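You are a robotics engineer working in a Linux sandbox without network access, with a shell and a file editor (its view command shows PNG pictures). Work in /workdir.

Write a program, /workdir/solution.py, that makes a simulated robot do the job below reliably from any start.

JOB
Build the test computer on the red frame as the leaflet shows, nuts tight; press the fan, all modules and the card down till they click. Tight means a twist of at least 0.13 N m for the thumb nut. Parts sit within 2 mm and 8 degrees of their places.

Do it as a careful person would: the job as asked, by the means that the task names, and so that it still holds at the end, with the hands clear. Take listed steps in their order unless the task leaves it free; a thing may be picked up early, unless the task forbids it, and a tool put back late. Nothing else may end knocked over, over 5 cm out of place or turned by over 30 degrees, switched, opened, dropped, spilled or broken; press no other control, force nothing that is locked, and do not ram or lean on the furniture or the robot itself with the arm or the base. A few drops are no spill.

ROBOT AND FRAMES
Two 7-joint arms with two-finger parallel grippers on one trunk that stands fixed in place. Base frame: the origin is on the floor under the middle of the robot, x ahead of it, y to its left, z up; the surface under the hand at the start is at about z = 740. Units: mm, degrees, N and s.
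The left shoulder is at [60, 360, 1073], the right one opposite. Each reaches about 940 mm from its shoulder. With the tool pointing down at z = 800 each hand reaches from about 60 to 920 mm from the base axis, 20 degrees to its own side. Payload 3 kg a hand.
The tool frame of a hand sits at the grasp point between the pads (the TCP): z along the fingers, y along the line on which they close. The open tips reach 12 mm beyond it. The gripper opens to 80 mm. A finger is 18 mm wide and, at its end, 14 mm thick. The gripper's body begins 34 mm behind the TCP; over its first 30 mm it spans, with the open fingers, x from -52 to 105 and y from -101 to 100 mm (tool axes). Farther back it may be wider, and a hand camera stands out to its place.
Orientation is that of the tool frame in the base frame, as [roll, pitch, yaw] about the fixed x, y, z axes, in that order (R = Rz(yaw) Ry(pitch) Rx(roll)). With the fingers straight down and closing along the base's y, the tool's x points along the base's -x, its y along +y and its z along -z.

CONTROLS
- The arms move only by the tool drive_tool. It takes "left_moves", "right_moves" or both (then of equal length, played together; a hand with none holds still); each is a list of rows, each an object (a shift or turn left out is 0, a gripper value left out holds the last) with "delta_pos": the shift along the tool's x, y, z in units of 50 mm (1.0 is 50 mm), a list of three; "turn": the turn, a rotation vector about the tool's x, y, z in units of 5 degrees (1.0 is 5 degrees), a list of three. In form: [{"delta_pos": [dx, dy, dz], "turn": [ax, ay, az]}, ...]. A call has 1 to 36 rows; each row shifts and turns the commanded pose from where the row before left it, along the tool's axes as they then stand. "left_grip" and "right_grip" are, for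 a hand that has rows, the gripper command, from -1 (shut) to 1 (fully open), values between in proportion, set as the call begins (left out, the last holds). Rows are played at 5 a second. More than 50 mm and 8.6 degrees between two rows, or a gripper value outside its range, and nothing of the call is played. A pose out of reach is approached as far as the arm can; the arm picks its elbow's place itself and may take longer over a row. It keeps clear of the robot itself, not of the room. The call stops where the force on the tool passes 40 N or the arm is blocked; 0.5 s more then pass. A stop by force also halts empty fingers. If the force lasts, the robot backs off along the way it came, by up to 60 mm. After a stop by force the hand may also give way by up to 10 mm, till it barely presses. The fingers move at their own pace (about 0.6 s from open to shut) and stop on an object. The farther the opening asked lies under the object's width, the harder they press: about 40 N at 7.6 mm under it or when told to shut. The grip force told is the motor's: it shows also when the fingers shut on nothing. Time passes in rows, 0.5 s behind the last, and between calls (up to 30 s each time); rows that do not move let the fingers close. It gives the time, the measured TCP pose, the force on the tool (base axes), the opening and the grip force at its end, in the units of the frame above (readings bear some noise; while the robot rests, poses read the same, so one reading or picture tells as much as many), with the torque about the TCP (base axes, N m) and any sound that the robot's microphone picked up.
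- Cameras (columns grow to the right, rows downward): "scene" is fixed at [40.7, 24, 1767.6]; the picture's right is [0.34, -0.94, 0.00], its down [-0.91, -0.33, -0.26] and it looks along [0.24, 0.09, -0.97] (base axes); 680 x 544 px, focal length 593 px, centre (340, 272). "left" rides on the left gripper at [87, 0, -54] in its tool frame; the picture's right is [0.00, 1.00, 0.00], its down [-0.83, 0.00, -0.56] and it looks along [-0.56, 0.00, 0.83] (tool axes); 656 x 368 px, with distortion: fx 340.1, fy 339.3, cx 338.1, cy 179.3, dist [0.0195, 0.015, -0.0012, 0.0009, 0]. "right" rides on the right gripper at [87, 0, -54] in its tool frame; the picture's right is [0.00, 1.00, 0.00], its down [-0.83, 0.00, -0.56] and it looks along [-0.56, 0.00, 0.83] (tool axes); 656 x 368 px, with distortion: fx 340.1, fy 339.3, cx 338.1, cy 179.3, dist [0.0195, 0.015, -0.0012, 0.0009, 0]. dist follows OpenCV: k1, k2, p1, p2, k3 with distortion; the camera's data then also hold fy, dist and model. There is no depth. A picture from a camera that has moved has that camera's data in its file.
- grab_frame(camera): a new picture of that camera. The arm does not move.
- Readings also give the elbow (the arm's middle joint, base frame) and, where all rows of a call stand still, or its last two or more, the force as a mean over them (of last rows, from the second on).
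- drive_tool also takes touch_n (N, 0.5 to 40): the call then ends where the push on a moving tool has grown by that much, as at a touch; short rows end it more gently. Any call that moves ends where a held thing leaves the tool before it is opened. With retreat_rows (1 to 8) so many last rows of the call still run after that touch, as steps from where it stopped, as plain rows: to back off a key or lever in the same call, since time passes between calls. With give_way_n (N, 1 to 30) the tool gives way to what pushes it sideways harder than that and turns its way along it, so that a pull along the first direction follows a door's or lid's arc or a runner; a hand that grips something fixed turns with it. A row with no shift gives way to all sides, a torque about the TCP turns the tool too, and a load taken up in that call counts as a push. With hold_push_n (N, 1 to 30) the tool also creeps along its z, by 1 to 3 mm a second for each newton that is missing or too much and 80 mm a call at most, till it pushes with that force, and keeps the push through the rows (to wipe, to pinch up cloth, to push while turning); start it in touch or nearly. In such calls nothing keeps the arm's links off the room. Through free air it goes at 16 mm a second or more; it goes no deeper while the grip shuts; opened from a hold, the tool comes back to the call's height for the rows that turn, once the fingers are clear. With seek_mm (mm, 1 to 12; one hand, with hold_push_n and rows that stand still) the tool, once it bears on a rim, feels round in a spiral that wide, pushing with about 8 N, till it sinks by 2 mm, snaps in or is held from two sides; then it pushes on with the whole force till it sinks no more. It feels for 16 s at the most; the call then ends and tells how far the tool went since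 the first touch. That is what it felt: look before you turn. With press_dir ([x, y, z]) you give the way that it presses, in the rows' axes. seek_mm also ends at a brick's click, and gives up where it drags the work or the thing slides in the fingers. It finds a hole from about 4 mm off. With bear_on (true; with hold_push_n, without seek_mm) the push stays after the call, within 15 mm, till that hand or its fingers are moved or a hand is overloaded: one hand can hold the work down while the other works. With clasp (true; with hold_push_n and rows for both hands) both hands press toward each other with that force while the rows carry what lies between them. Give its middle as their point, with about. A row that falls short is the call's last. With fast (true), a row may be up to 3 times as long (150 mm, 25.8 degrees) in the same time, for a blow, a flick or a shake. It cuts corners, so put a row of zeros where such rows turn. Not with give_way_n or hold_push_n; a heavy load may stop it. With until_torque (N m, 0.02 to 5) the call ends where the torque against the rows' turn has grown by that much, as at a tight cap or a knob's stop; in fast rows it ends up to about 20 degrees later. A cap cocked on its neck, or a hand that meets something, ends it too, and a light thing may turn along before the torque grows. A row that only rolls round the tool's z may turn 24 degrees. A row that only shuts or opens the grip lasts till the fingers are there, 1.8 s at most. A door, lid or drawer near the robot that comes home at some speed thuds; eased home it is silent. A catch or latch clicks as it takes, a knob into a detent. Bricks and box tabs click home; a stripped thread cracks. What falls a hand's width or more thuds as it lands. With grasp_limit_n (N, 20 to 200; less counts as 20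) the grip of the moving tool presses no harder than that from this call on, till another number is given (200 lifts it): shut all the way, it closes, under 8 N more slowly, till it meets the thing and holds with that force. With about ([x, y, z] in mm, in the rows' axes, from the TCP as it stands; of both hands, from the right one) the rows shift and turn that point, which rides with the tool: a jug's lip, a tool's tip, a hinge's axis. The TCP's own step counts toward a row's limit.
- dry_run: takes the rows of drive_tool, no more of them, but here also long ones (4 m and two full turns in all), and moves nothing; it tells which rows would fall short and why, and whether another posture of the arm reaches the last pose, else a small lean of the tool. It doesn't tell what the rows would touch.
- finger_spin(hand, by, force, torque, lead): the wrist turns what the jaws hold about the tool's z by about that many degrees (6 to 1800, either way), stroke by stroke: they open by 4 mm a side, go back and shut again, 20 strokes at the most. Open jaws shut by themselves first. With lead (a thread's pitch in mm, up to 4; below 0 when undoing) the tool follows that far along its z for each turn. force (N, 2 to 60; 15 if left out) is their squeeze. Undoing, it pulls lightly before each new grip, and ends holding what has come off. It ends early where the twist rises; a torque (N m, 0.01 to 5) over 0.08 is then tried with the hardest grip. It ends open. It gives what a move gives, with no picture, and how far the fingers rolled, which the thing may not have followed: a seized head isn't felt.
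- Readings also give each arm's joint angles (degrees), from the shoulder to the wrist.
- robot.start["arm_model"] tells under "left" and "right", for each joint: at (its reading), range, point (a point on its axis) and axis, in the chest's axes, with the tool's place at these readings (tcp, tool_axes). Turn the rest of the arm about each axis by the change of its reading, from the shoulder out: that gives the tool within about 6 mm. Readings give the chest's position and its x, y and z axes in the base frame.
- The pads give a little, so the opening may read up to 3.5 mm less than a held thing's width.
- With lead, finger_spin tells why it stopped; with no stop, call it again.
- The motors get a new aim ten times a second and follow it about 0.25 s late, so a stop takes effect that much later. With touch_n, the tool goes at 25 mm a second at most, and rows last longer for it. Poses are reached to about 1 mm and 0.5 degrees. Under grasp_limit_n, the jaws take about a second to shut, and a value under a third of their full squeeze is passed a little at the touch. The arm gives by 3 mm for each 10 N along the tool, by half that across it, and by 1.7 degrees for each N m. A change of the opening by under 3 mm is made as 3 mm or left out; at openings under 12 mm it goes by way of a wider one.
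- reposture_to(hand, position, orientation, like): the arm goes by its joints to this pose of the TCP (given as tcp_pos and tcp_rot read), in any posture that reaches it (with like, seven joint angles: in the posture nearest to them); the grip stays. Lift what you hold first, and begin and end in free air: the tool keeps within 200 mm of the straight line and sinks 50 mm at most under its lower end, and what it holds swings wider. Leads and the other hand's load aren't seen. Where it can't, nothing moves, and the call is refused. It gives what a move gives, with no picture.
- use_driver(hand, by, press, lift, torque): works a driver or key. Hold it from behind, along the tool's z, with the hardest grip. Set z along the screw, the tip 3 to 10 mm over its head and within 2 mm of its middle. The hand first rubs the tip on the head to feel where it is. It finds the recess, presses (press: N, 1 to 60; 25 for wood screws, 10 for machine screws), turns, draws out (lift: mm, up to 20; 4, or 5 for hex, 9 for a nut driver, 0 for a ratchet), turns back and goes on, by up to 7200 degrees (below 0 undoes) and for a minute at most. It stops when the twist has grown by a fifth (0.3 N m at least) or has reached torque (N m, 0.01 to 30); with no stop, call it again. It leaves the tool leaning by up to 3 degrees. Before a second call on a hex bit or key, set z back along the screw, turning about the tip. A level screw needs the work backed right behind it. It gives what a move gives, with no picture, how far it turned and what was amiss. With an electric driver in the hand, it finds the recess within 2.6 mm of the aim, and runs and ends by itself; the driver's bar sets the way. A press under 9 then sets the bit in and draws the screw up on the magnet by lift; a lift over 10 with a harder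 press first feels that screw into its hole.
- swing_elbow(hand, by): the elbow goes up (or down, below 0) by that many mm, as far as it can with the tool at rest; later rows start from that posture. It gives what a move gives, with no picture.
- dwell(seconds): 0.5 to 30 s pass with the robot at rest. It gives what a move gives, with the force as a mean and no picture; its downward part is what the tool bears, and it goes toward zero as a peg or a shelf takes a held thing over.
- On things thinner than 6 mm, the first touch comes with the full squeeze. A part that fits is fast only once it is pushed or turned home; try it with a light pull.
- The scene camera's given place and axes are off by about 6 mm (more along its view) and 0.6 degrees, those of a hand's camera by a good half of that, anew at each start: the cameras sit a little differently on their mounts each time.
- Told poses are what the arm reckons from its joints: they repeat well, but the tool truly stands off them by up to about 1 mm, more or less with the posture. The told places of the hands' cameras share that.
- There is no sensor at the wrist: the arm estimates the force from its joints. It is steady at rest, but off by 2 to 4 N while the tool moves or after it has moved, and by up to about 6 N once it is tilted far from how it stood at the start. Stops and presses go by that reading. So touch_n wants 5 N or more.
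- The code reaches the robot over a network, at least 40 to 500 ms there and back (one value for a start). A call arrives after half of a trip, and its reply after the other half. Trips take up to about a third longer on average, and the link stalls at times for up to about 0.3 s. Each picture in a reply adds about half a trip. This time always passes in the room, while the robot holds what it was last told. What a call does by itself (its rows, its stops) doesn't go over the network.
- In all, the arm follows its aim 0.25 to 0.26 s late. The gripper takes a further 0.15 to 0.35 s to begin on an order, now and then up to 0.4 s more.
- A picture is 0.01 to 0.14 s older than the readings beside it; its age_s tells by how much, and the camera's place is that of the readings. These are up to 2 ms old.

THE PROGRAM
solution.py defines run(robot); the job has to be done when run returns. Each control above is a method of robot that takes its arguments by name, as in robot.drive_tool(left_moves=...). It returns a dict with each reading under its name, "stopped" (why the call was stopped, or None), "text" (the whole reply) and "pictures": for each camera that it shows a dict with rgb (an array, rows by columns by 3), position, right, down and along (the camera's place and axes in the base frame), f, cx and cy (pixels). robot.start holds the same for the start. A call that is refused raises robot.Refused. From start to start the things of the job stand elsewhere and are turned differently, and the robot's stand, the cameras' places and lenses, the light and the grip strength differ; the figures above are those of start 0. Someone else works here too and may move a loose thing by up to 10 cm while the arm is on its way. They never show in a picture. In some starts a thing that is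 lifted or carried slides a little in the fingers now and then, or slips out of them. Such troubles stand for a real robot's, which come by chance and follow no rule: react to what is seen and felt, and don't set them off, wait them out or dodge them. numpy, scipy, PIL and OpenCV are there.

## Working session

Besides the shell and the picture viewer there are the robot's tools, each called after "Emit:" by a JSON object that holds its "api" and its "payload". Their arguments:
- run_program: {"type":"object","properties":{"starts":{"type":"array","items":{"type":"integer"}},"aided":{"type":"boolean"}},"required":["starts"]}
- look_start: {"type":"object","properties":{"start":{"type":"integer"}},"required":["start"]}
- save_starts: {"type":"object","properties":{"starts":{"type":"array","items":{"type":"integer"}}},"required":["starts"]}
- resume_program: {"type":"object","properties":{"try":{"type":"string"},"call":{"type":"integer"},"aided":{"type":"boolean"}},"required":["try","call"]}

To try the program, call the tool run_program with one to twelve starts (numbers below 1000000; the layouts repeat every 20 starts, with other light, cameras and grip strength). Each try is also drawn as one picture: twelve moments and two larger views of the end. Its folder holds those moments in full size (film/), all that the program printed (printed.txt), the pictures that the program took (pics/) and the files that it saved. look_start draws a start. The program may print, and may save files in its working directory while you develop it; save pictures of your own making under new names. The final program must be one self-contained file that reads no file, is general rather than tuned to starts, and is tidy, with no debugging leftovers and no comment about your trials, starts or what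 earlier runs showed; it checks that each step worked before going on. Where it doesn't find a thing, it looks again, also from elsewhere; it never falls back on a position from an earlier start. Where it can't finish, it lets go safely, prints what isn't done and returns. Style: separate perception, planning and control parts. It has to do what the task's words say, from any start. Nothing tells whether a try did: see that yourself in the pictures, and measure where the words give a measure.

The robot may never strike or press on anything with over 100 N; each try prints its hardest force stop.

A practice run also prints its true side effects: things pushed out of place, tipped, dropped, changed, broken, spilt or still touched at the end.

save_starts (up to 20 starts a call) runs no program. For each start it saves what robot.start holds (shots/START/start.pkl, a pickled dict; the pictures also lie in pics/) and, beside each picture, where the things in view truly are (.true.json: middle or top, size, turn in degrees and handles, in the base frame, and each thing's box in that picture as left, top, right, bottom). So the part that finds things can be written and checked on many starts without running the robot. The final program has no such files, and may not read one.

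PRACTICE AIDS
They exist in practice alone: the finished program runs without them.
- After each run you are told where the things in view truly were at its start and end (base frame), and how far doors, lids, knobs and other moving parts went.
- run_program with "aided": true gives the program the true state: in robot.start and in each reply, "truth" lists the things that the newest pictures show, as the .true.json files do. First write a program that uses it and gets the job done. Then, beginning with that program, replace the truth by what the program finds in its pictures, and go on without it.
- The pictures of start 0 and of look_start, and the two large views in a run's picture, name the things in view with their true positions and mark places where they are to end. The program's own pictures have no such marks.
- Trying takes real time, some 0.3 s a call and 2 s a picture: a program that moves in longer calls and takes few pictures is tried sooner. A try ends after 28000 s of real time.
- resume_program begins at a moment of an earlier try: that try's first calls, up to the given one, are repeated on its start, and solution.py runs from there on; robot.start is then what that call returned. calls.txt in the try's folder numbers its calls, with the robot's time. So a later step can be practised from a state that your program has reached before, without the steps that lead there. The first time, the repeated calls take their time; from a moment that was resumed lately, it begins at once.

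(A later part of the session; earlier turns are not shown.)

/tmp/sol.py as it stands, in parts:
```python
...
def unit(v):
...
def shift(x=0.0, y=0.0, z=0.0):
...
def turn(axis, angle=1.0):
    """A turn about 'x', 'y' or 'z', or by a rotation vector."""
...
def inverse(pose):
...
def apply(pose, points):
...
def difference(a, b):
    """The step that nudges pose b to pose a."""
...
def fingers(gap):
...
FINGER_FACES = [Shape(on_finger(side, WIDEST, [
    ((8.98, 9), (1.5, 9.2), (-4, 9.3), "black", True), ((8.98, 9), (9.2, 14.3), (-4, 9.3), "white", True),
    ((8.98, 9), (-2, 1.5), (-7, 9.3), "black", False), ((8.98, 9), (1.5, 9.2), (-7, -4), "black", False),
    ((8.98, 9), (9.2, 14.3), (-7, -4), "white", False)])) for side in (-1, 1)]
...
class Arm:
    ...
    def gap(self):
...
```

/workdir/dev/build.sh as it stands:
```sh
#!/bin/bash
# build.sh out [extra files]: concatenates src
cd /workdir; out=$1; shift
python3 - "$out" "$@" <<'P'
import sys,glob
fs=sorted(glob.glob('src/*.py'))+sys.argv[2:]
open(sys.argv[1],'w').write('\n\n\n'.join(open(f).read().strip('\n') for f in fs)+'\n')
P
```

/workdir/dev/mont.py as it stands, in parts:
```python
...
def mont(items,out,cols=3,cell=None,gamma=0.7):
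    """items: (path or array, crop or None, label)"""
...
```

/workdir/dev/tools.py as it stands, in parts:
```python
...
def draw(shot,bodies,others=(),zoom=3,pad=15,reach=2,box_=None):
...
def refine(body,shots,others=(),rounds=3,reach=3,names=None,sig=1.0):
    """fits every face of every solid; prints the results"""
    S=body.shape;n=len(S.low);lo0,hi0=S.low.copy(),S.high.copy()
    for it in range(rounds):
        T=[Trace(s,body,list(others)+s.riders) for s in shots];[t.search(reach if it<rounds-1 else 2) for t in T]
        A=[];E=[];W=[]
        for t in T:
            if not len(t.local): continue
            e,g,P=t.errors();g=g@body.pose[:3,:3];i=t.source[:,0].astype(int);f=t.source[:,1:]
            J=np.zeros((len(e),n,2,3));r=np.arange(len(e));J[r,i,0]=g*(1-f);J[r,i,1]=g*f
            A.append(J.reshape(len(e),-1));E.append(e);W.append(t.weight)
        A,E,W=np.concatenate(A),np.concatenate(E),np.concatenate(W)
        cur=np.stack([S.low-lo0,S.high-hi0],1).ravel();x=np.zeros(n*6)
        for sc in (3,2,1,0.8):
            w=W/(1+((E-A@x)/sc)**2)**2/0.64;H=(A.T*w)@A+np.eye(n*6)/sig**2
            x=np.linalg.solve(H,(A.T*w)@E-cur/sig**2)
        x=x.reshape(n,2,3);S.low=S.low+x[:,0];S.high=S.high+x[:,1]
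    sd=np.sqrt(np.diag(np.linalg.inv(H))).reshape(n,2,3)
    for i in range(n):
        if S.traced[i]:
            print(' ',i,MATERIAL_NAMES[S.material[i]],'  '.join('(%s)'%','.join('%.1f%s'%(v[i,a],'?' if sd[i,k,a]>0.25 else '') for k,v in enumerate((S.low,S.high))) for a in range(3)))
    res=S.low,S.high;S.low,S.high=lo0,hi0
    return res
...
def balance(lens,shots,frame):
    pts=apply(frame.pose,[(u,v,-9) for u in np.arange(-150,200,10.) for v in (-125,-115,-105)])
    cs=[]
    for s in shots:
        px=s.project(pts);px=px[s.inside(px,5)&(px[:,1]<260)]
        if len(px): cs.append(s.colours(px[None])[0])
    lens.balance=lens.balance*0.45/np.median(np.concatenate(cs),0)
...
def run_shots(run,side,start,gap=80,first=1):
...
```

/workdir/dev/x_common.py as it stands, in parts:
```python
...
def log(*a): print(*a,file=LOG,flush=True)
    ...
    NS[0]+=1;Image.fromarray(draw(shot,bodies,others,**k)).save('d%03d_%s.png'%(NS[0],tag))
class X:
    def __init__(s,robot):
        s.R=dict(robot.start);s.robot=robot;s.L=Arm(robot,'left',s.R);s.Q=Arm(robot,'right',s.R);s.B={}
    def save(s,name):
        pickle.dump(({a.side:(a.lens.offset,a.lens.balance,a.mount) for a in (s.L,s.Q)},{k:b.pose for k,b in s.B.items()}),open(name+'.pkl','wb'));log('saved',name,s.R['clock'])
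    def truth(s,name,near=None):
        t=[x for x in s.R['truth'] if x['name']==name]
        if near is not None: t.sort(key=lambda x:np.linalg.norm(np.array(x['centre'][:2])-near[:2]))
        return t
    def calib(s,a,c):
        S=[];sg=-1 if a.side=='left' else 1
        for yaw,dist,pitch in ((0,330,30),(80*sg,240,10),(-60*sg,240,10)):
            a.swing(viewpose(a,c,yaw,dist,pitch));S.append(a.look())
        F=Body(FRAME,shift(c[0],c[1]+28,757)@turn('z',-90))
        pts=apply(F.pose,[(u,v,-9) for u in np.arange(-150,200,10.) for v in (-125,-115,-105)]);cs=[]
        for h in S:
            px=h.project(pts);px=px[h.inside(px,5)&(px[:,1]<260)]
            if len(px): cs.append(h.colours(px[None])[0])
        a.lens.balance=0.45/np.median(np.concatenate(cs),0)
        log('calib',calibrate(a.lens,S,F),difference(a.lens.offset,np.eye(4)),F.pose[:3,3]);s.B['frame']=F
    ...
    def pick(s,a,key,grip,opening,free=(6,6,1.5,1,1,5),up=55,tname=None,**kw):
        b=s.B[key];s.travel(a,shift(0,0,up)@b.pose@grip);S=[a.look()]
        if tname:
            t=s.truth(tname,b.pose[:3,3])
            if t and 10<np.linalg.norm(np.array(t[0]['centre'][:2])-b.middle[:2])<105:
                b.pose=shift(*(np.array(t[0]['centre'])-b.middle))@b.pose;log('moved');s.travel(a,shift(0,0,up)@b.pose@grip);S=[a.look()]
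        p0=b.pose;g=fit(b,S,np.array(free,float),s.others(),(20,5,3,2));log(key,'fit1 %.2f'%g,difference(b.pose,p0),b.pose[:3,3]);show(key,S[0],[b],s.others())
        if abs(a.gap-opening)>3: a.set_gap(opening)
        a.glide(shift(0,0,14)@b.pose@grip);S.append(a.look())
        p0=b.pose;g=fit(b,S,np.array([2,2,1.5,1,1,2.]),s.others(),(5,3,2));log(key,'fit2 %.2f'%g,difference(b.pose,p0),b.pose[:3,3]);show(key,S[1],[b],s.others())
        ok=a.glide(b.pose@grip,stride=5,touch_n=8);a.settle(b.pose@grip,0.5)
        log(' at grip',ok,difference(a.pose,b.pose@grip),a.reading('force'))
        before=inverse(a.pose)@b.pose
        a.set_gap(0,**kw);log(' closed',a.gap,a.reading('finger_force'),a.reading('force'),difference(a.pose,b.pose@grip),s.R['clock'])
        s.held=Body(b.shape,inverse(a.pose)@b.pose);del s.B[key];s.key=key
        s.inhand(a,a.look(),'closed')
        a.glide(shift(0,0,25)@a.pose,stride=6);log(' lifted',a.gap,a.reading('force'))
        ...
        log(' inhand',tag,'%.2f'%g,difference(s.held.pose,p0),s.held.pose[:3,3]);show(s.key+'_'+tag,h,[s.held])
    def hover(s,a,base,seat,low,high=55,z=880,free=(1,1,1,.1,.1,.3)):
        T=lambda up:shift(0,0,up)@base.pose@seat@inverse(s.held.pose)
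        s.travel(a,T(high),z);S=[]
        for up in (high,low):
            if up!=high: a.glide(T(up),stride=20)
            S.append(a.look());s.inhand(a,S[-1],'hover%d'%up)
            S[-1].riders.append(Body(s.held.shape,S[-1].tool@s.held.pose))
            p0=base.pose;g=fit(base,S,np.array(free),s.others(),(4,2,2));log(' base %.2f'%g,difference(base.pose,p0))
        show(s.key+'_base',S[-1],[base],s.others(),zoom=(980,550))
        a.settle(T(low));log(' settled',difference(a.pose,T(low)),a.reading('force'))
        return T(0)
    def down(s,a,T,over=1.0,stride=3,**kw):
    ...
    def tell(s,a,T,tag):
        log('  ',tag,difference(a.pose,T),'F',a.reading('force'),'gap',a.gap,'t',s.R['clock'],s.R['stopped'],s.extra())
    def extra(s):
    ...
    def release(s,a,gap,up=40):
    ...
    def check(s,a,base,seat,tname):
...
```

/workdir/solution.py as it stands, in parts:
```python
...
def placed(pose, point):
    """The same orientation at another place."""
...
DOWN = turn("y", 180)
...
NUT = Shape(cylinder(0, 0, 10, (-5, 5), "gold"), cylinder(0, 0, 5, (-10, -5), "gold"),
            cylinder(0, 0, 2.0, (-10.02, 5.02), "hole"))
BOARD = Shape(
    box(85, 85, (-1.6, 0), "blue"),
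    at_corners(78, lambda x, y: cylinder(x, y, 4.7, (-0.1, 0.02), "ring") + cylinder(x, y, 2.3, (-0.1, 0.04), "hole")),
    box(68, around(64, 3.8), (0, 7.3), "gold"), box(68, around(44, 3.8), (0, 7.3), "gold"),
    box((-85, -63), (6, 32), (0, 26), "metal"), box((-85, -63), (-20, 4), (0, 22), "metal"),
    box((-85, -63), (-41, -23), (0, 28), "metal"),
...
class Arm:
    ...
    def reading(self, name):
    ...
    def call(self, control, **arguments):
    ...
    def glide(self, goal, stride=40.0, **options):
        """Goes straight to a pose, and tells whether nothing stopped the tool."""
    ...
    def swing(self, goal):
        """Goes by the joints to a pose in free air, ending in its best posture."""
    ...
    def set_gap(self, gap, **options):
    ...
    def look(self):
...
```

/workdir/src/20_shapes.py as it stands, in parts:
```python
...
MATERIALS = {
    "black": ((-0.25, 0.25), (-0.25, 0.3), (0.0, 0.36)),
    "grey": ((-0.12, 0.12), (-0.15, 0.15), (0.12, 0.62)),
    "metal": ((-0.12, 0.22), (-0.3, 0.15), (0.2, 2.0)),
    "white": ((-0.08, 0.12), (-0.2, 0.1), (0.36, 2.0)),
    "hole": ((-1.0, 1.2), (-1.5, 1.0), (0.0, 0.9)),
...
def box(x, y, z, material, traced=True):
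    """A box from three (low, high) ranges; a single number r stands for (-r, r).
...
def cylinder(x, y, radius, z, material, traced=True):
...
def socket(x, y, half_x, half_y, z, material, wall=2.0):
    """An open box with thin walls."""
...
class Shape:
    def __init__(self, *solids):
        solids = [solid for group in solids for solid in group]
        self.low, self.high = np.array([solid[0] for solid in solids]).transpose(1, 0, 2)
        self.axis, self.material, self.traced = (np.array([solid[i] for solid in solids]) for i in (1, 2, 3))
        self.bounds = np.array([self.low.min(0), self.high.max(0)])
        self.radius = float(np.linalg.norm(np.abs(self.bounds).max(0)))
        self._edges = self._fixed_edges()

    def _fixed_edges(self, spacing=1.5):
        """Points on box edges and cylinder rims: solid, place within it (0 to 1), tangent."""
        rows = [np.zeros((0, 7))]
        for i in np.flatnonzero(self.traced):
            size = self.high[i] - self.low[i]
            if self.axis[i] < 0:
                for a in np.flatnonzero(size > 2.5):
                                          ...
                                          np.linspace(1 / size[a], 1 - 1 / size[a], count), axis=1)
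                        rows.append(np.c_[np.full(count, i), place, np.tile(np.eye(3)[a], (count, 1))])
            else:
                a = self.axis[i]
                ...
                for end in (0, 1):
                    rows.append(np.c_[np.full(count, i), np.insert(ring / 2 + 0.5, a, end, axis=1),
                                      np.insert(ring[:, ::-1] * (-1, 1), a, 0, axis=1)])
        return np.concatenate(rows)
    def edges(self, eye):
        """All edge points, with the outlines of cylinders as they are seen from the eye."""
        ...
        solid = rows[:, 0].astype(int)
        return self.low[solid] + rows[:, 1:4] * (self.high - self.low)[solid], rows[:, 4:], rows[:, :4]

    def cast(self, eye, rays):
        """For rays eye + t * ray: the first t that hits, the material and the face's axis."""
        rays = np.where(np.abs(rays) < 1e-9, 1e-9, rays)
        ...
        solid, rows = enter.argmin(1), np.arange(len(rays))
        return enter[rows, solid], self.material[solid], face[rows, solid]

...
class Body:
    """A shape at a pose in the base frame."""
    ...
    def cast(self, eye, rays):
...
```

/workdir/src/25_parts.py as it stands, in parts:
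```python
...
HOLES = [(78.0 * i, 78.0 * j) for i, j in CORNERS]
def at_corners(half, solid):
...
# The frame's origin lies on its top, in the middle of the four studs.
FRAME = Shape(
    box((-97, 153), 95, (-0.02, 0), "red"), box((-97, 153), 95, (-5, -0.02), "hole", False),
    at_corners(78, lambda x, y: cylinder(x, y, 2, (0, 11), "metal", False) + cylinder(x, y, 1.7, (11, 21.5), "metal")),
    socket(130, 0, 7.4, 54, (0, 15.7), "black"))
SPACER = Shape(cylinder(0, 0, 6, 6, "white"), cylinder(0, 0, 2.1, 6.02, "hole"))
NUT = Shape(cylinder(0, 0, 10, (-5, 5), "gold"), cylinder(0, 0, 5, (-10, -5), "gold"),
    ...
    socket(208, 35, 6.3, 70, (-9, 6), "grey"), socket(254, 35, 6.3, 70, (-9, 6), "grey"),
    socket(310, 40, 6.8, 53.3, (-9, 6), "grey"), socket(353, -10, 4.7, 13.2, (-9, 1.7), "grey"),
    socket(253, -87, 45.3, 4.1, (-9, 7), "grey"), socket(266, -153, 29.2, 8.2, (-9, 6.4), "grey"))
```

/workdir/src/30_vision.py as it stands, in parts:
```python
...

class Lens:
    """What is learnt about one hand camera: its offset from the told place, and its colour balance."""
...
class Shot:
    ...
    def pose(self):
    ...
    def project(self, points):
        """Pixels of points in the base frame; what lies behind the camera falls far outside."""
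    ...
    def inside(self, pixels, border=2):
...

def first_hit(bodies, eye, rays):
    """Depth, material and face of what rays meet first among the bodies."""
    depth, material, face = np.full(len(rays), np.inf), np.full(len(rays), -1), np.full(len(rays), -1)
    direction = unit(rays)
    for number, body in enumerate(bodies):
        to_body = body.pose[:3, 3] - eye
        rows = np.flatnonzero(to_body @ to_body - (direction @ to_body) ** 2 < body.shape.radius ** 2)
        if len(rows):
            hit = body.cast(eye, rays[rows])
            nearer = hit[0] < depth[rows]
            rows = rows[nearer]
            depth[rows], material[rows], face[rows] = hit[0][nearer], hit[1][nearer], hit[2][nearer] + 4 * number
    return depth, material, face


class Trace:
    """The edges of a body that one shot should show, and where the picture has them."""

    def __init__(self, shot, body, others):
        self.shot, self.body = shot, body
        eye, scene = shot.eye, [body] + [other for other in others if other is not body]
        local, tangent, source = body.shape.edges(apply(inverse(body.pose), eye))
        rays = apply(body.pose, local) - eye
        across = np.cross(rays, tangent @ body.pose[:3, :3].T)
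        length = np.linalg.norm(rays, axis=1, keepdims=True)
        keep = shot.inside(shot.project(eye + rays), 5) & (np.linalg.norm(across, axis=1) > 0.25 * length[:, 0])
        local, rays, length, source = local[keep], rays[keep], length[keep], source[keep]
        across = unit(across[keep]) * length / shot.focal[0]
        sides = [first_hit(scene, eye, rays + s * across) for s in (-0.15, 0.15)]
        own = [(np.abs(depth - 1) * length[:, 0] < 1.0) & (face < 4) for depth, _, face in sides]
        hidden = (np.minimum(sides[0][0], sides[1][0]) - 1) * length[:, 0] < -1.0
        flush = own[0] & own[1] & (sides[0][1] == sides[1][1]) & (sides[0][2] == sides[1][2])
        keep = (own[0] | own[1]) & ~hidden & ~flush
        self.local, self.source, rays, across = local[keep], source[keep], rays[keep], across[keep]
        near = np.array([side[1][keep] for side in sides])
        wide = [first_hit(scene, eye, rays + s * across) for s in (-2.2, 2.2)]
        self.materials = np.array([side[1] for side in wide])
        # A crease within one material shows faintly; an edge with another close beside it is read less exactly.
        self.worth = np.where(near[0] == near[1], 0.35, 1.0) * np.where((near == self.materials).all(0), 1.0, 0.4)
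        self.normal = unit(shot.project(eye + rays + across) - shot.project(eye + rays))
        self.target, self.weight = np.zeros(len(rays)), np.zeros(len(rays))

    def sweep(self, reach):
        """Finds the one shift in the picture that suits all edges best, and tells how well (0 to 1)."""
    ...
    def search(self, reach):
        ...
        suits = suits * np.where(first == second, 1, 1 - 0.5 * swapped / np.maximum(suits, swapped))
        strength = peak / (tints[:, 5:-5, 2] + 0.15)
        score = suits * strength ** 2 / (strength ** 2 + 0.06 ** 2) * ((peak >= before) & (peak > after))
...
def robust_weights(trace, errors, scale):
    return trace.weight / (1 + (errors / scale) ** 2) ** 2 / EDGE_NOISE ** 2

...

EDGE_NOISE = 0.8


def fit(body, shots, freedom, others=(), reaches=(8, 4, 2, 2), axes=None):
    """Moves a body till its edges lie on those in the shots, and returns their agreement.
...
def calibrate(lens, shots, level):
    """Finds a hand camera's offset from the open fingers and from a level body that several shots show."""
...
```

View /tmp/m1.png

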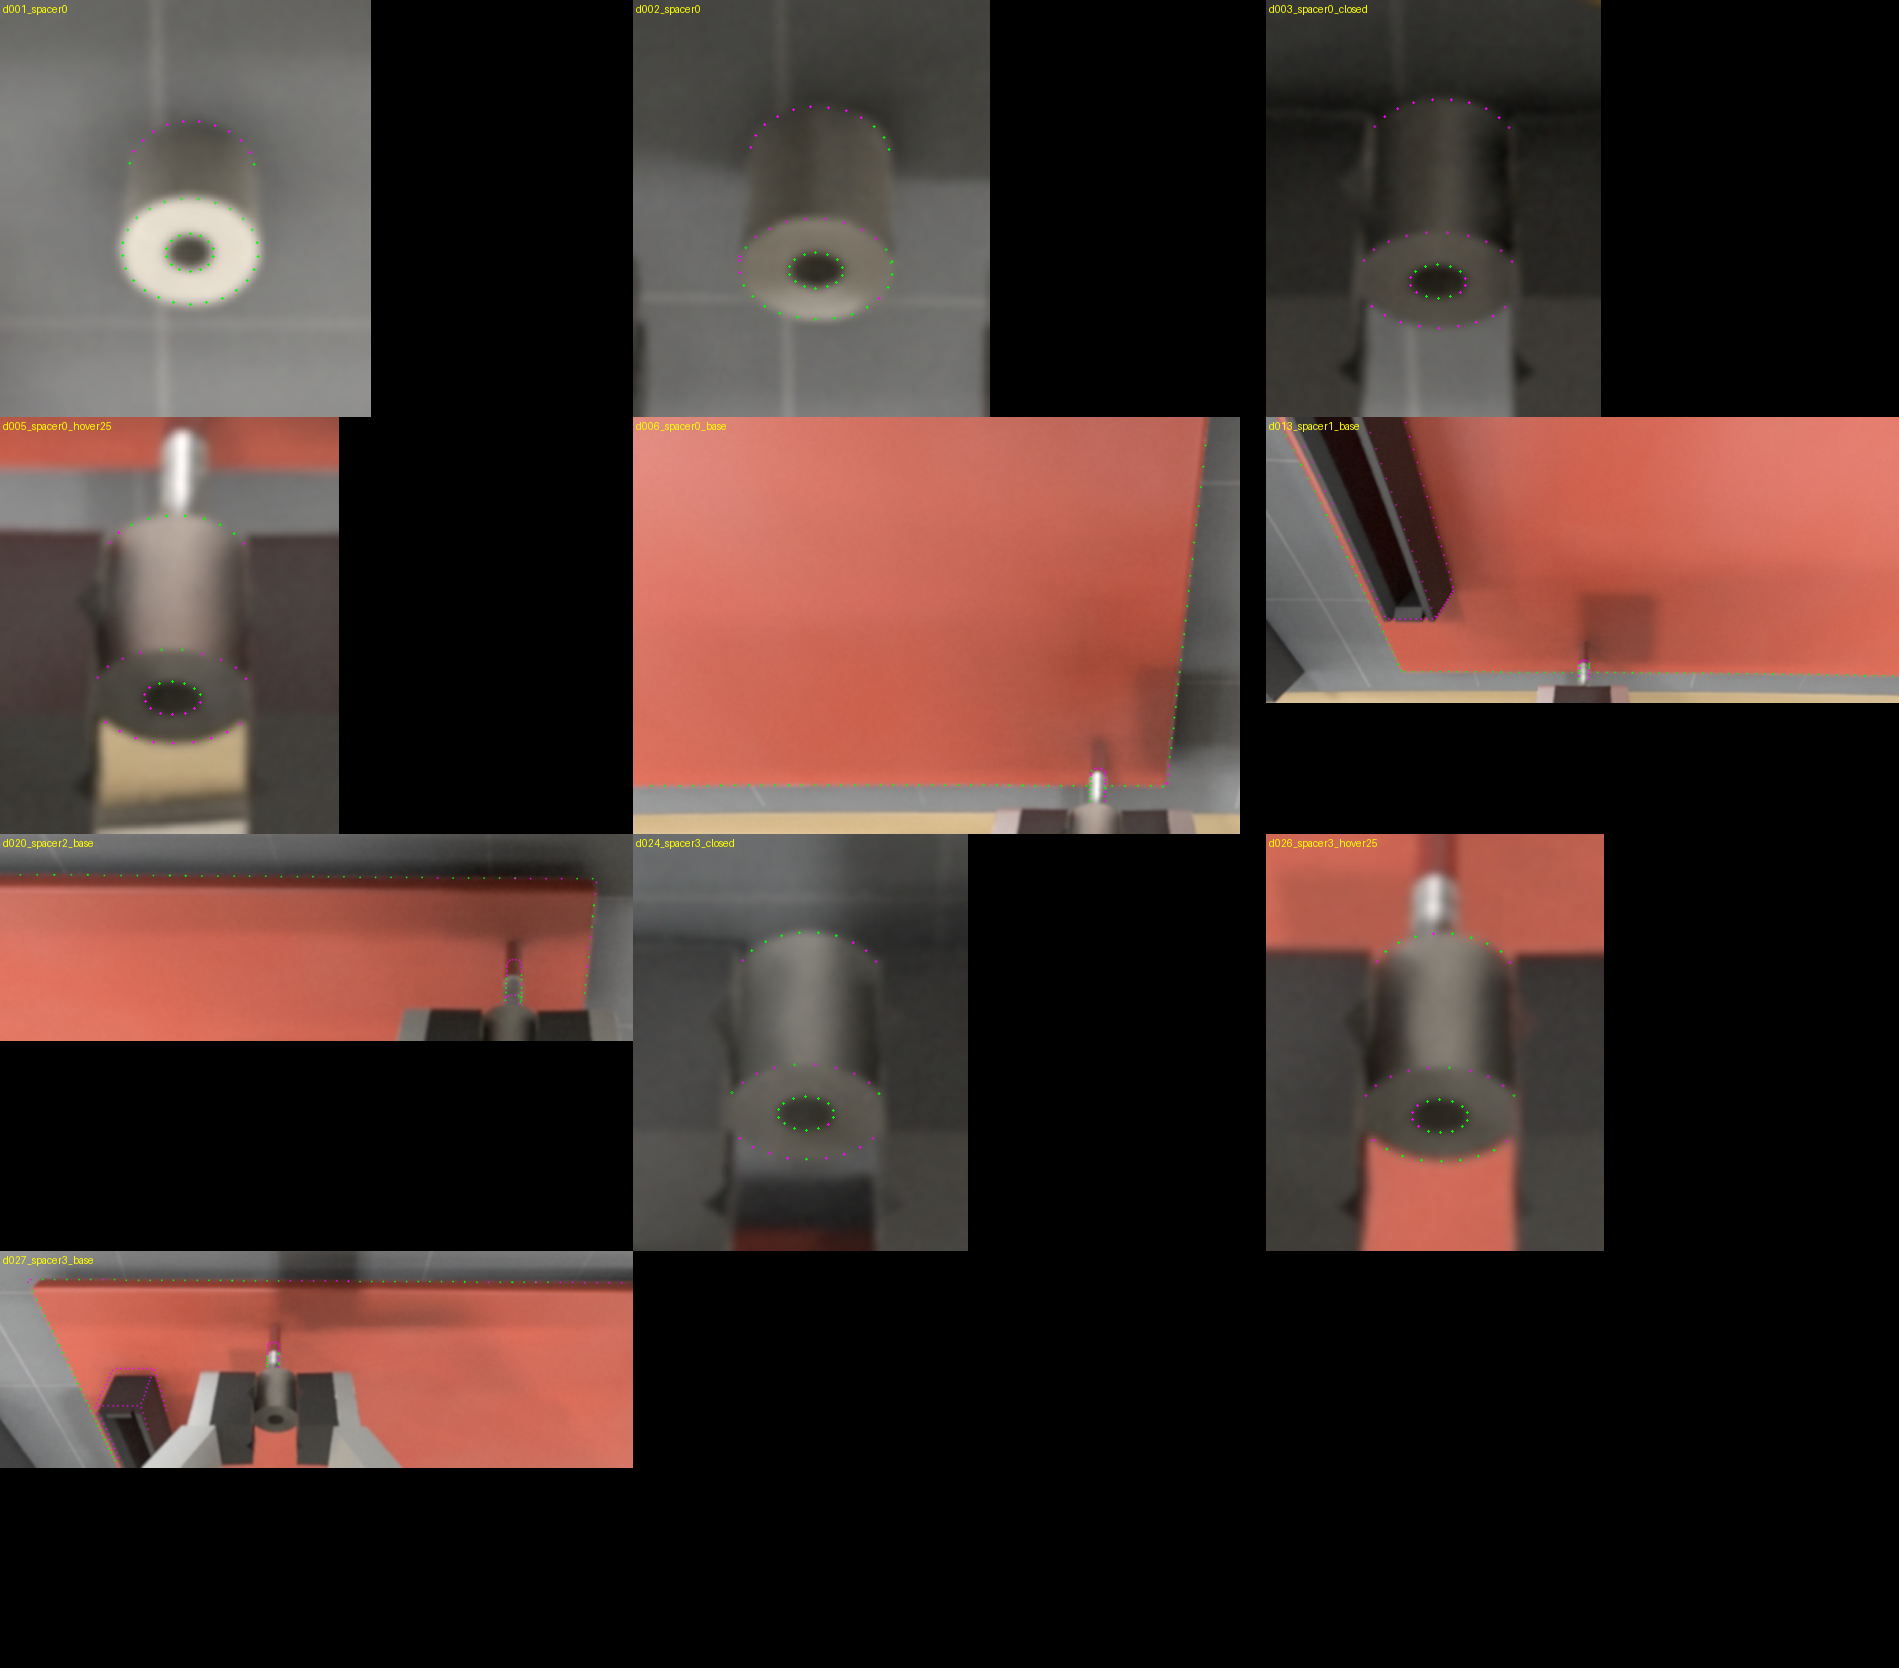

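```bash
cd /workdir
python3 - <<'P'
p='/workdir/src/20_shapes.py';s=open(p).read()
s=s.replace('''        """Points on box edges and cylinder rims: solid, place within it (0 to 1), tangent."""
        rows = [np.zeros((0, 7))]''','''        """Points on box edges and cylinder rims: solid, place within it (0 to 1), tangent, crowd.

        The crowd is the number of neighbours that share a point's error in the model.
        """
        rows = [np.zeros((0, 8))]''')
s=s.replace('''rows.append(np.c_[np.full(count, i), place, np.tile(np.eye(3)[a], (count, 1))])''','''rows.append(np.c_[np.full(count, i), place, np.tile(np.eye(3)[a], (count, 1)),
                                          np.full(count, count * min(1, 40 / size[a]))])''')
s=s.replace('''np.insert(ring[:, ::-1] * (-1, 1), a, 0, axis=1)])''','''np.insert(ring[:, ::-1] * (-1, 1), a, 0, axis=1), np.full(count, count / 6)])''')
s=s.replace('''                                      np.tile(np.eye(3)[a], (count, 1))])
        rows = np.concatenate(rows)''','''                                      np.tile(np.eye(3)[a], (count, 1)), np.full(count, count)])
        rows = np.concatenate(rows)''')
s=s.replace("rows[:, 4:], rows[:, :4]","rows[:, 4:7], rows[:, [0, 1, 2, 3, 7]]")
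s=s.replace('''the first t that hits, the material and the face's axis."""''','''the first t that hits, the solid and the face's axis."""''')
s=s.replace("return enter[rows, solid], self.material[solid], face[rows, solid]","return enter[rows, solid], solid, face[rows, solid]")
s=s.replace('''"white": ((-0.08, 0.12), (-0.2, 0.1), (0.36, 2.0)),''','''"white": ((-0.08, 0.16), (-0.24, 0.1), (0.17, 2.0)),''')
s=s.replace('''"metal": ((-0.12, 0.22), (-0.3, 0.15), (0.2, 2.0)),''','''"metal": ((-0.12, 0.22), (-0.3, 0.15), (0.14, 2.0)),''')
s=s.replace('''"black": ((-0.25, 0.25),''','''"black": ((-0.25, 0.45),''')
open(p,'w').write(s)
p='/workdir/src/30_vision.py';s=open(p).read()
a=s.index('def first_hit');b=s.index('    def sweep')
s=s[:a]+'''def first_hit(bodies, eye, rays):
    """What rays meet first among the bodies: depth, and a row of body, solid, face and material (-1: nothing)."""
    depth, what = np.full(len(rays), np.inf), np.full((len(rays), 4), -1)
    direction = unit(rays)
    for number, body in enumerate(bodies):
        to_body = body.middle - eye
        rows = np.flatnonzero(to_body @ to_body - (direction @ to_body) ** 2 < body.shape.radius ** 2)
        if len(rows):
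            distance, solid, face = body.cast(eye, rays[rows])
            nearer = distance < depth[rows]
            depth[rows[nearer]] = distance[nearer]
            what[rows[nearer]] = np.c_[np.full(len(rows), number), solid, face, body.shape.material[solid]][nearer]
    return depth, what


class Trace:
    """The edges of a body that one shot should show, and where the picture has them."""

    def __init__(self, shot, body, others):
        self.shot, self.body = shot, body
        eye, scene = shot.eye, [body] + [other for other in others if other is not body]
        local, tangent, source = body.shape.edges(apply(inverse(body.pose), eye))
        rays = apply(body.pose, local) - eye
        across = np.cross(rays, tangent @ body.pose[:3, :3].T)
        length = np.linalg.norm(rays, axis=1)
        keep = shot.inside(shot.project(eye + rays), 5) & (np.linalg.norm(across, axis=1) > 0.25 * length)
        local, rays, length, source = local[keep], rays[keep], length[keep], source[keep]
        across = unit(across[keep]) * length[:, None] / shot.focal[0]
        depth, what = map(np.array, zip(*[first_hit(scene, eye, rays + s * across) for s in (-0.15, 0.15)]))
        behind = (depth - 1) * length
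        own = (what[..., 0] == 0) & ((np.abs(behind) < 1) | (what[..., 1] == source[:, 0]) & (what[..., 2] == 3))
        own &= behind > -3
        flush = own.all(0) & (what[0, :, 2:] == what[1, :, 2:]).all(1)
        keep = own.any(0) & ~(~own & (behind < -1)).any(0) & ~flush
        self.local, self.source, rays, across = local[keep], source[keep], rays[keep], across[keep]
        near = what[:, keep, 3]
        self.materials = np.array([first_hit(scene, eye, rays + s * across)[1][:, 3] for s in (-2.2, 2.2)])
        # A crease within one material shows faintly; an edge with another close beside it is read less exactly.
        self.worth = np.where(near[0] == near[1], 0.35, 1.0) * np.where((near == self.materials).all(0), 1.0, 0.4)
        self.variance = EDGE_NOISE ** 2 + self.source[:, 4] * (MODEL_ERROR * shot.focal[0] / length[keep]) ** 2
        self.normal = unit(shot.project(eye + rays + across) - shot.project(eye + rays))
        self.target, self.weight = np.zeros(len(rays)), np.zeros(len(rays))

'''+s[b:]
s=s.replace("** 2) ** 2 / EDGE_NOISE ** 2","** 2) ** 2 / trace.variance").replace("EDGE_NOISE = 0.8\n\n\n","")
s=s.replace("class Lens:","EDGE_NOISE = 0.5  # pixels\nMODEL_ERROR = 0.2  # mm\n\n\nclass Lens:")
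s=s.replace("strength = peak / (tints[:, 5:-5, 2] + 0.15)","strength = peak / (tints[:, 5:-5, 2] + 0.1)")
open(p,'w').write(s)
p='/workdir/src/20_shapes.py';s=open(p).read()
s=s.replace("self.radius = float(np.linalg.norm(np.abs(self.bounds).max(0)))","self.radius = float(np.linalg.norm(self.bounds[1] - self.bounds[0]) / 2)")
open(p,'w').write(s)
p='/workdir/src/25_parts.py';s=open(p).read()
a=s.index('FRAME = ');b=s.index('SPACER = ')
s=s[:a]+'''FRAME = Shape(
    box((-97, 153), 95, (-4.5, -0.9), "red"),
    at_corners(78, lambda x, y: cylinder(x, y, 2, (-1, 10), "hole", False) + cylinder(x, y, 1.8, (10, 20.5), "metal")),
    socket(130, 0, 7.4, 54, (-0.9, 14.8), "black"))
'''+s[b:]
s=s.replace("(-9, 6)","(-10, 5)").replace("(-9, 1.7)","(-10, 0.7)").replace("(-9, 7)","(-10, 6)").replace("(-9, 6.4)","(-10, 5.4)")
open(p,'w').write(s)
p='/workdir/dev/tools.py';s=open(p).read()
s=s.replace("f=t.source[:,1:]","f=t.source[:,1:4]").replace("(u,v,-9)","(u,v,-10)")
open(p,'w').write(s)
P
cat > /tmp/t2.py <<'P'
import sys;sys.path.insert(0,'dev')
from tools import *
run='012_start6'
L,S=run_shots(run,'left',6)
F=Body(FRAME,shift(526,28,758)@turn('z',-90));balance(L,S[:3],F)
print(calibrate(L,S[:3],F),difference(L.offset,np.eye(4)),difference(F.pose,shift(526,28,758)@turn('z',-90)))
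ims=[];use=[]
for k in range(4):
    i=3+6*k+3
    P=S[i:i+3]
    for s in P[:2]: s.riders=[Body(fingers(11),s.tool),Body(SPACER,s.tool@shift(0,0,7))]
    P[2].riders=[Body(fingers(24),s.tool)]
    for sub in ([0],[1],[0,1],[2]):
        G=Body(FRAME,F.pose);a=fit(G,[P[j] for j in sub],np.array([.5,.5,.5,.1,.1,.15]),reaches=(4,2,2))
        h=np.r_[HOLES[k],20]
        print(k,sub,P[0].name,'%.2f'%a,apply(G.pose,h)-apply(F.pose,h))
    use+=P
    ims+=[draw(s,[F],zoom=(640,400)) for s in P]
refine(F,S[:3]+use)
mont(ims,'/tmp/m1.png',cols=3,gamma=1)
P
python3 /tmp/t2.py
```

```text
(np.float64(0.7358355873551723), np.float64(0.8456251719007808)) [ 2.88  1.3  -1.81  0.12  0.18 -0.41] [-0.71 -0.53  0.04  0.    0.   -0.04]
0 [0] 039_left 0.76 [0.49 0.74 0.52]
0 [1] 039_left 0.74 [0.42 0.64 0.83]
0 [0, 1] 039_left 0.76 [0.32 0.69 0.82]
0 [2] 039_left 0.44 [0.35 0.47 0.62]
1 [0] 071_left 0.60 [0.64 0.58 0.5 ]
1 [1] 071_left 0.55 [0.57 0.64 0.75]
1 [0, 1] 071_left 0.59 [0.4  0.76 0.87]
1 [2] 071_left 0.60 [0.56 0.32 0.57]
2 [0] 099_left 0.61 [0.57 0.31 0.78]
2 [1] 099_left 0.58 [0.42 0.6  0.35]
2 [0, 1] 099_left 0.57 [0.6  0.51 0.49]
2 [2] 099_left 0.52 [0.49 0.15 0.32]
3 [0] 129_left 0.63 [0.89 0.43 0.39]
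3 [1] 129_left 0.55 [0.75 0.4  0.5 ]
3 [0, 1] 129_left 0.61 [0.83 0.52 0.5 ]
3 [2] 129_left 0.60 [0.49 0.62 0.53]
  0 red (-97.4,151.9)  (-94.5,94.7)  (-3.9,0.6)
  2 metal (-80.0?,-76.3?)  (76.8?,79.5?)  (12.0?,20.6?)
  4 metal (75.9?,79.6?)  (76.7?,79.4?)  (12.1?,20.5?)
  6 metal (-79.3?,-76.2?)  (-79.4,-76.3)  (10.9?,20.4?)
  8 metal (76.3?,80.0?)  (-79.0,-76.1)  (11.9?,20.2?)
  9 black (121.9,136.7)  (-53.3,53.4)  (0.9,16.7)
```

```bash
cd /workdir && python3 - <<'P'
p='/workdir/src/25_parts.py';s=open(p).read()
s=s.replace('box((-97, 153), 95, (-4.5, -0.9), "red")','box((-96.65, 152.65), 94.65, (-4.5, 0), "red")').replace("(-1, 10)","(0, 10.5)").replace("(10, 20.5)","(10.5, 20)").replace('socket(130, 0, 7.4, 54, (-0.9, 14.8), "black")','socket(130, 0, 7.4, 53.5, (0, 16), "black")')
open(p,'w').write(s)
P
python3 /tmp/t2.py; sed -i 's/757/758/g' /tmp/t1.py; sed -i 's/for sub in (range(9),.*/for sub in (range(9),(0,3,5)):/' /tmp/t1.py; python3 /tmp/t1.py
```

```text
(np.float64(0.7729946997300842), np.float64(0.8450990041373654)) [ 2.9   1.24 -1.77  0.09  0.17 -0.41] [-0.7  -0.54 -0.07  0.    0.   -0.04]
0 [0] 039_left 0.81 [0.3  0.87 0.48]
0 [1] 039_left 0.71 [0.18 0.79 0.63]
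0 [0, 1] 039_left 0.80 [0.16 0.86 0.64]
0 [2] 039_left 0.43 [0.15 0.5  0.39]
1 [0] 071_left 0.71 [0.39 0.77 0.51]
1 [1] 071_left 0.61 [0.43 0.63 0.44]
1 [0, 1] 071_left 0.67 [0.31 0.78 0.57]
1 [2] 071_left 0.72 [0.43 0.42 0.48]
2 [0] 099_left 0.74 [0.45 0.66 0.4 ]
2 [1] 099_left 0.65 [0.31 0.6  0.22]
2 [0, 1] 099_left 0.70 [0.53 0.7  0.18]
2 [2] 099_left 0.70 [0.33 0.4  0.34]
3 [0] 129_left 0.81 [0.76 0.44 0.04]
3 [1] 129_left 0.75 [0.61 0.51 0.35]
3 [0, 1] 129_left 0.79 [0.74 0.52 0.14]
3 [2] 129_left 0.72 [0.37 0.56 0.19]
  0 red (-97.3,151.9)  (-94.4,94.7)  (-3.8,0.7)
  2 metal (-79.6?,-76.2?)  (76.8?,79.5?)  (12.1?,20.5?)
  4 metal (75.8?,79.7?)  (76.6?,79.5?)  (12.3?,20.5?)
  6 metal (-79.4?,-76.1?)  (-79.3,-76.2)  (12.2?,20.5?)
  8 metal (76.3?,80.0?)  (-79.0,-76.1)  (12.1?,20.3?)
  9 black (121.9,136.6)  (-53.4,53.5)  (1.1,16.8)
011_start6 left [ 0.03  3.49 -2.    0.07  0.12 -0.41] [-0.7  -0.45 -0.28 -0.    0.   -0.07] 0.76 0.88 range(0, 9)
     sd [0.27 0.18 0.15 0.2  0.13 0.03]
011_start6 left [ 0.05  3.49 -2.01  0.07  0.08 -0.4 ] [-0.69 -0.55 -0.3  -0.    0.   -0.1 ] 0.80 0.85 (0, 3, 5)
011_start6 right [ 2.55  0.6  -2.1  -0.2  -0.36 -0.23] [ 0.48  0.08 -0.42  0.01 -0.    0.04] 0.78 0.83 range(0, 9)
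     sd [0.24 0.22 0.16 0.16 0.21 0.05]
011_start6 right [ 2.54  0.59 -2.09 -0.23 -0.36 -0.25] [ 0.43  0.27 -0.38  0.   -0.    0.04] 0.78 0.81 (0, 3, 5)
011_start17 left [ 3.67 -3.22 -4.13 -0.28 -0.35 -0.15] [ 1.09  0.39  0.34  0.01 -0.    0.2 ] 0.73 0.85 range(0, 9)
     sd [0.24 0.33 0.38 0.3  0.21 0.06]
011_start17 left [ 3.68 -3.18 -4.11 -0.26 -0.36 -0.1 ] [1.2  0.34 0.63 0.01 0.   0.14] 0.74 0.83 (0, 3, 5)
011_start17 right [-0.62 -0.31  2.17  0.17 -0.11 -0.23] [-1.31 -0.2  -0.5  -0.    0.01  0.14] 0.75 0.81 range(0, 9)
     sd [0.25 0.13 0.26 0.07 0.1  0.04]
011_start17 right [-0.65 -0.31  2.19  0.21 -0.13 -0.22] [-1.23 -0.33 -0.61  0.    0.    0.13] 0.76 0.80 (0, 3, 5)
```

```bash
cd /workdir && python3 - <<'P'
p='/workdir/dev/x_common.py';s=open(p).read()
s=s.replace("c[1]+28,757)","c[1]+28,758)").replace("(u,v,-9)","(u,v,-10)")
s=s.replace("free=(1,1,1,.1,.1,.3)","free=(.7,.7,.7,.1,.1,.2)")
s=s.replace("""        s.held=Body(""","""        if a.gap<1 and tname:
            a.set_gap(opening);a.glide(shift(0,0,130)@a.pose);a.look();t=s.truth(tname,b.pose[:3,3]);log('EMPTY',t[:1])
            b.pose=shift(*(np.array(t[0]['centre'])-b.middle))@b.pose
            return s.pick(a,key,grip,opening,free,up,tname,**kw)
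        s.held=Body(""")
s=s.replace("s.R['stopped'],s.extra())","[l[:150].replace('the force on the tool changed by as much as was asked; the commanded pose now lies on the row','TOUCH')[:150] for l in s.extra()])")
s=s.replace("""    def truth(s,""","""    def load(s,f):
        A,B=pickle.load(open(f,'rb'))
        for a in (s.L,s.Q): a.lens.offset,a.lens.balance,a.mount=A[a.side]
        s.B={k:Body(globals()[k.rstrip('0123456789').upper()],p) for k,p in B.items()}
    def truth(s,""")
s=s.replace("log('saved',name,s.R['clock'])","log('saved',name,s.R['clock'],'call',s.n)")
s=s.replace("s.R=dict(robot.start);s.robot=robot;","s.n=0;robot=Count(robot,s);s.R=dict(robot.start);s.robot=robot;")
s=s.replace("class X:","""class Count:
    def __init__(s,r,x): s.r,s.x=r,x;s.start=r.start;s.Refused=r.Refused
    def __getattr__(s,n):
        s.x.n+=1;return getattr(s.r,n)
class X:""")
open(p,'w').write(s)
P
cat > /tmp/x3.py <<'P'
def run(robot):
    x=X(robot);L,Q=x.L,x.Q;c=np.array([526,0,758.])
    L.swing(placed(DOWN,(350,600,1020)));x.calib(Q,c)
    Q.swing(placed(DOWN,(350,-600,1020)));x.calib(L,c);F=x.B['frame']
    x.B['board']=Body(BOARD,shift(549,252,756.6)@turn('z',-90))
    for i,(p,h) in enumerate(zip(((422,153,754),(450,383,746),(322,216,746),(401,-111,754)),HOLES)):
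        k='spacer%d'%i;x.B[k]=Body(SPACER,shift(*p))
        x.pick(L,k,top(0,0,7,0),26,free=(6,6,1.5,.1,.1,.1),tname='nylon spacer')
        seat=shift(*h,6)@turn('z',90)
        T=x.hover(L,F,seat,24)
        x.down(L,T,0,touch_n=8)
        x.release(L,24);x.check(L,F,seat,'nylon spacer');x.save(k)
    x.pick(L,'board',top(-10,9,1.5+12,90),54,free=(4,4,1,.5,.5,2))
    seat=shift(0,0,13.6)
    T=x.hover(L,F,seat,14,z=870)
    x.down(L,T,0.5,touch_n=10)
    x.release(L,54,70);x.check(L,F,seat,'blue main board');x.save('board');B=x.B['board']
    for i,(p,h) in enumerate(zip(((381,168,758),(352,-135,758),(323,-48,750)),HOLES)):
        k='nut%d'%i;x.B[k]=Body(NUT,shift(*p))
        x.pick(L,k,top(0,0,10.5,0),34,free=(6,6,1.5,.1,.1,.1),tname='thumb nut')
        seat=shift(*h,10)@turn('z',90)
        T=x.hover(L,B,seat,11)
        x.down(L,T,0,stride=2,touch_n=8);x.save(k+'_on')
        for j in range(3):
            L.call('finger_spin',hand='left',by=1800,lead=0.7,torque=0.2);x.tell(L,T,'spin');log(x.extra(),L.reading('joint angles'))
            if 'twist' in ' '.join(x.extra()) or 'torque' in ' '.join(x.extra()): break
        x.release(L,34);x.check(L,B,seat,'thumb nut');x.save(k)
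P
dev/build.sh solution.py dev/x_common.py /tmp/x3.py
```

```text
(no output)
```

Emit:
{"api": "run_program", "payload": {"starts": [6], "aided": true}}

```text
start 6: the program ran to its end; ended at 722 s after 215 calls; force stops 0; side effects: none; picture: runs/013_start6/film.png
truly, at the start (base frame, mm): nylon spacer middle [422.0, 153.0, 754.0], turned 45.0 degrees; nylon spacer middle [450.0, 383.0, 746.0], turned -5.0 degrees; nylon spacer middle [322.0, 216.0, 746.0], turned -70.0 degrees; nylon spacer middle [401.0, -111.0, 754.0], turned 40.0 degrees; blue main board middle [549.0, 252.0, 770.0], turned -90.0 degrees; processor middle [391.0, 310.0, 757.0], turned -85.0 degrees; alloy heat sink middle [355.0, 85.0, 763.0], turned 25.0 degrees; test drive middle [566.0, -282.0, 783.0], turned -90.0 degrees; clock cell middle [516.0, -325.0, 758.0], turned 0.0 degrees; thumb nut middle [322.0, -294.0, 749.0], turned -103.0 degrees; thumb nut middle [323.0, -48.0, 747.0], turned -51.0 degrees; thumb nut middle [381.0, 168.0, 755.0], turned 143.0 degrees; thumb nut middle [352.0, -135.0, 755.0], turned -147.0 degrees; cooler fan middle [637.0, -345.0, 757.0], turned -5.0 degrees; green memory module middle [561.0, -180.0, 764.0], turned 0.0 degrees; green memory module middle [561.0, -226.0, 764.0], turned 0.0 degrees
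truly, at the end (base frame, mm): nylon spacer middle [597.0, 108.0, 764.0], turned 47.0 degrees; nylon spacer middle [441.0, 105.0, 764.0], turned -71.0 degrees; blue main board middle [520.0, 28.0, 785.0], turned -89.0 degrees; processor middle [391.0, 310.0, 757.0], turned -85.0 degrees; alloy heat sink middle [355.0, 85.0, 763.0], turned 25.0 degrees; test drive middle [566.0, -282.0, 783.0], turned -90.0 degrees; clock cell middle [516.0, -325.0, 758.0], turned 0.0 degrees; thumb nut middle [322.0, -294.0, 749.0], turned -103.0 degrees; thumb nut middle [441.0, 105.0, 779.0], turned -66.0 degrees; thumb nut middle [597.0, 108.0, 779.0], turned -121.0 degrees; thumb nut middle [600.0, -48.0, 779.0], turned -162.0 degrees; cooler fan middle [637.0, -345.0, 757.0], turned -5.0 degrees; green memory module middle [561.0, -180.0, 764.0], turned 0.0 degrees; green memory module middle [561.0, -226.0, 764.0], turned 0.0 degrees; power module middle [373.0, -238.0, 768.0], turned -90.0 degrees; network card middle [469.0, -312.0, 753.0], turned 103.0 degrees
```

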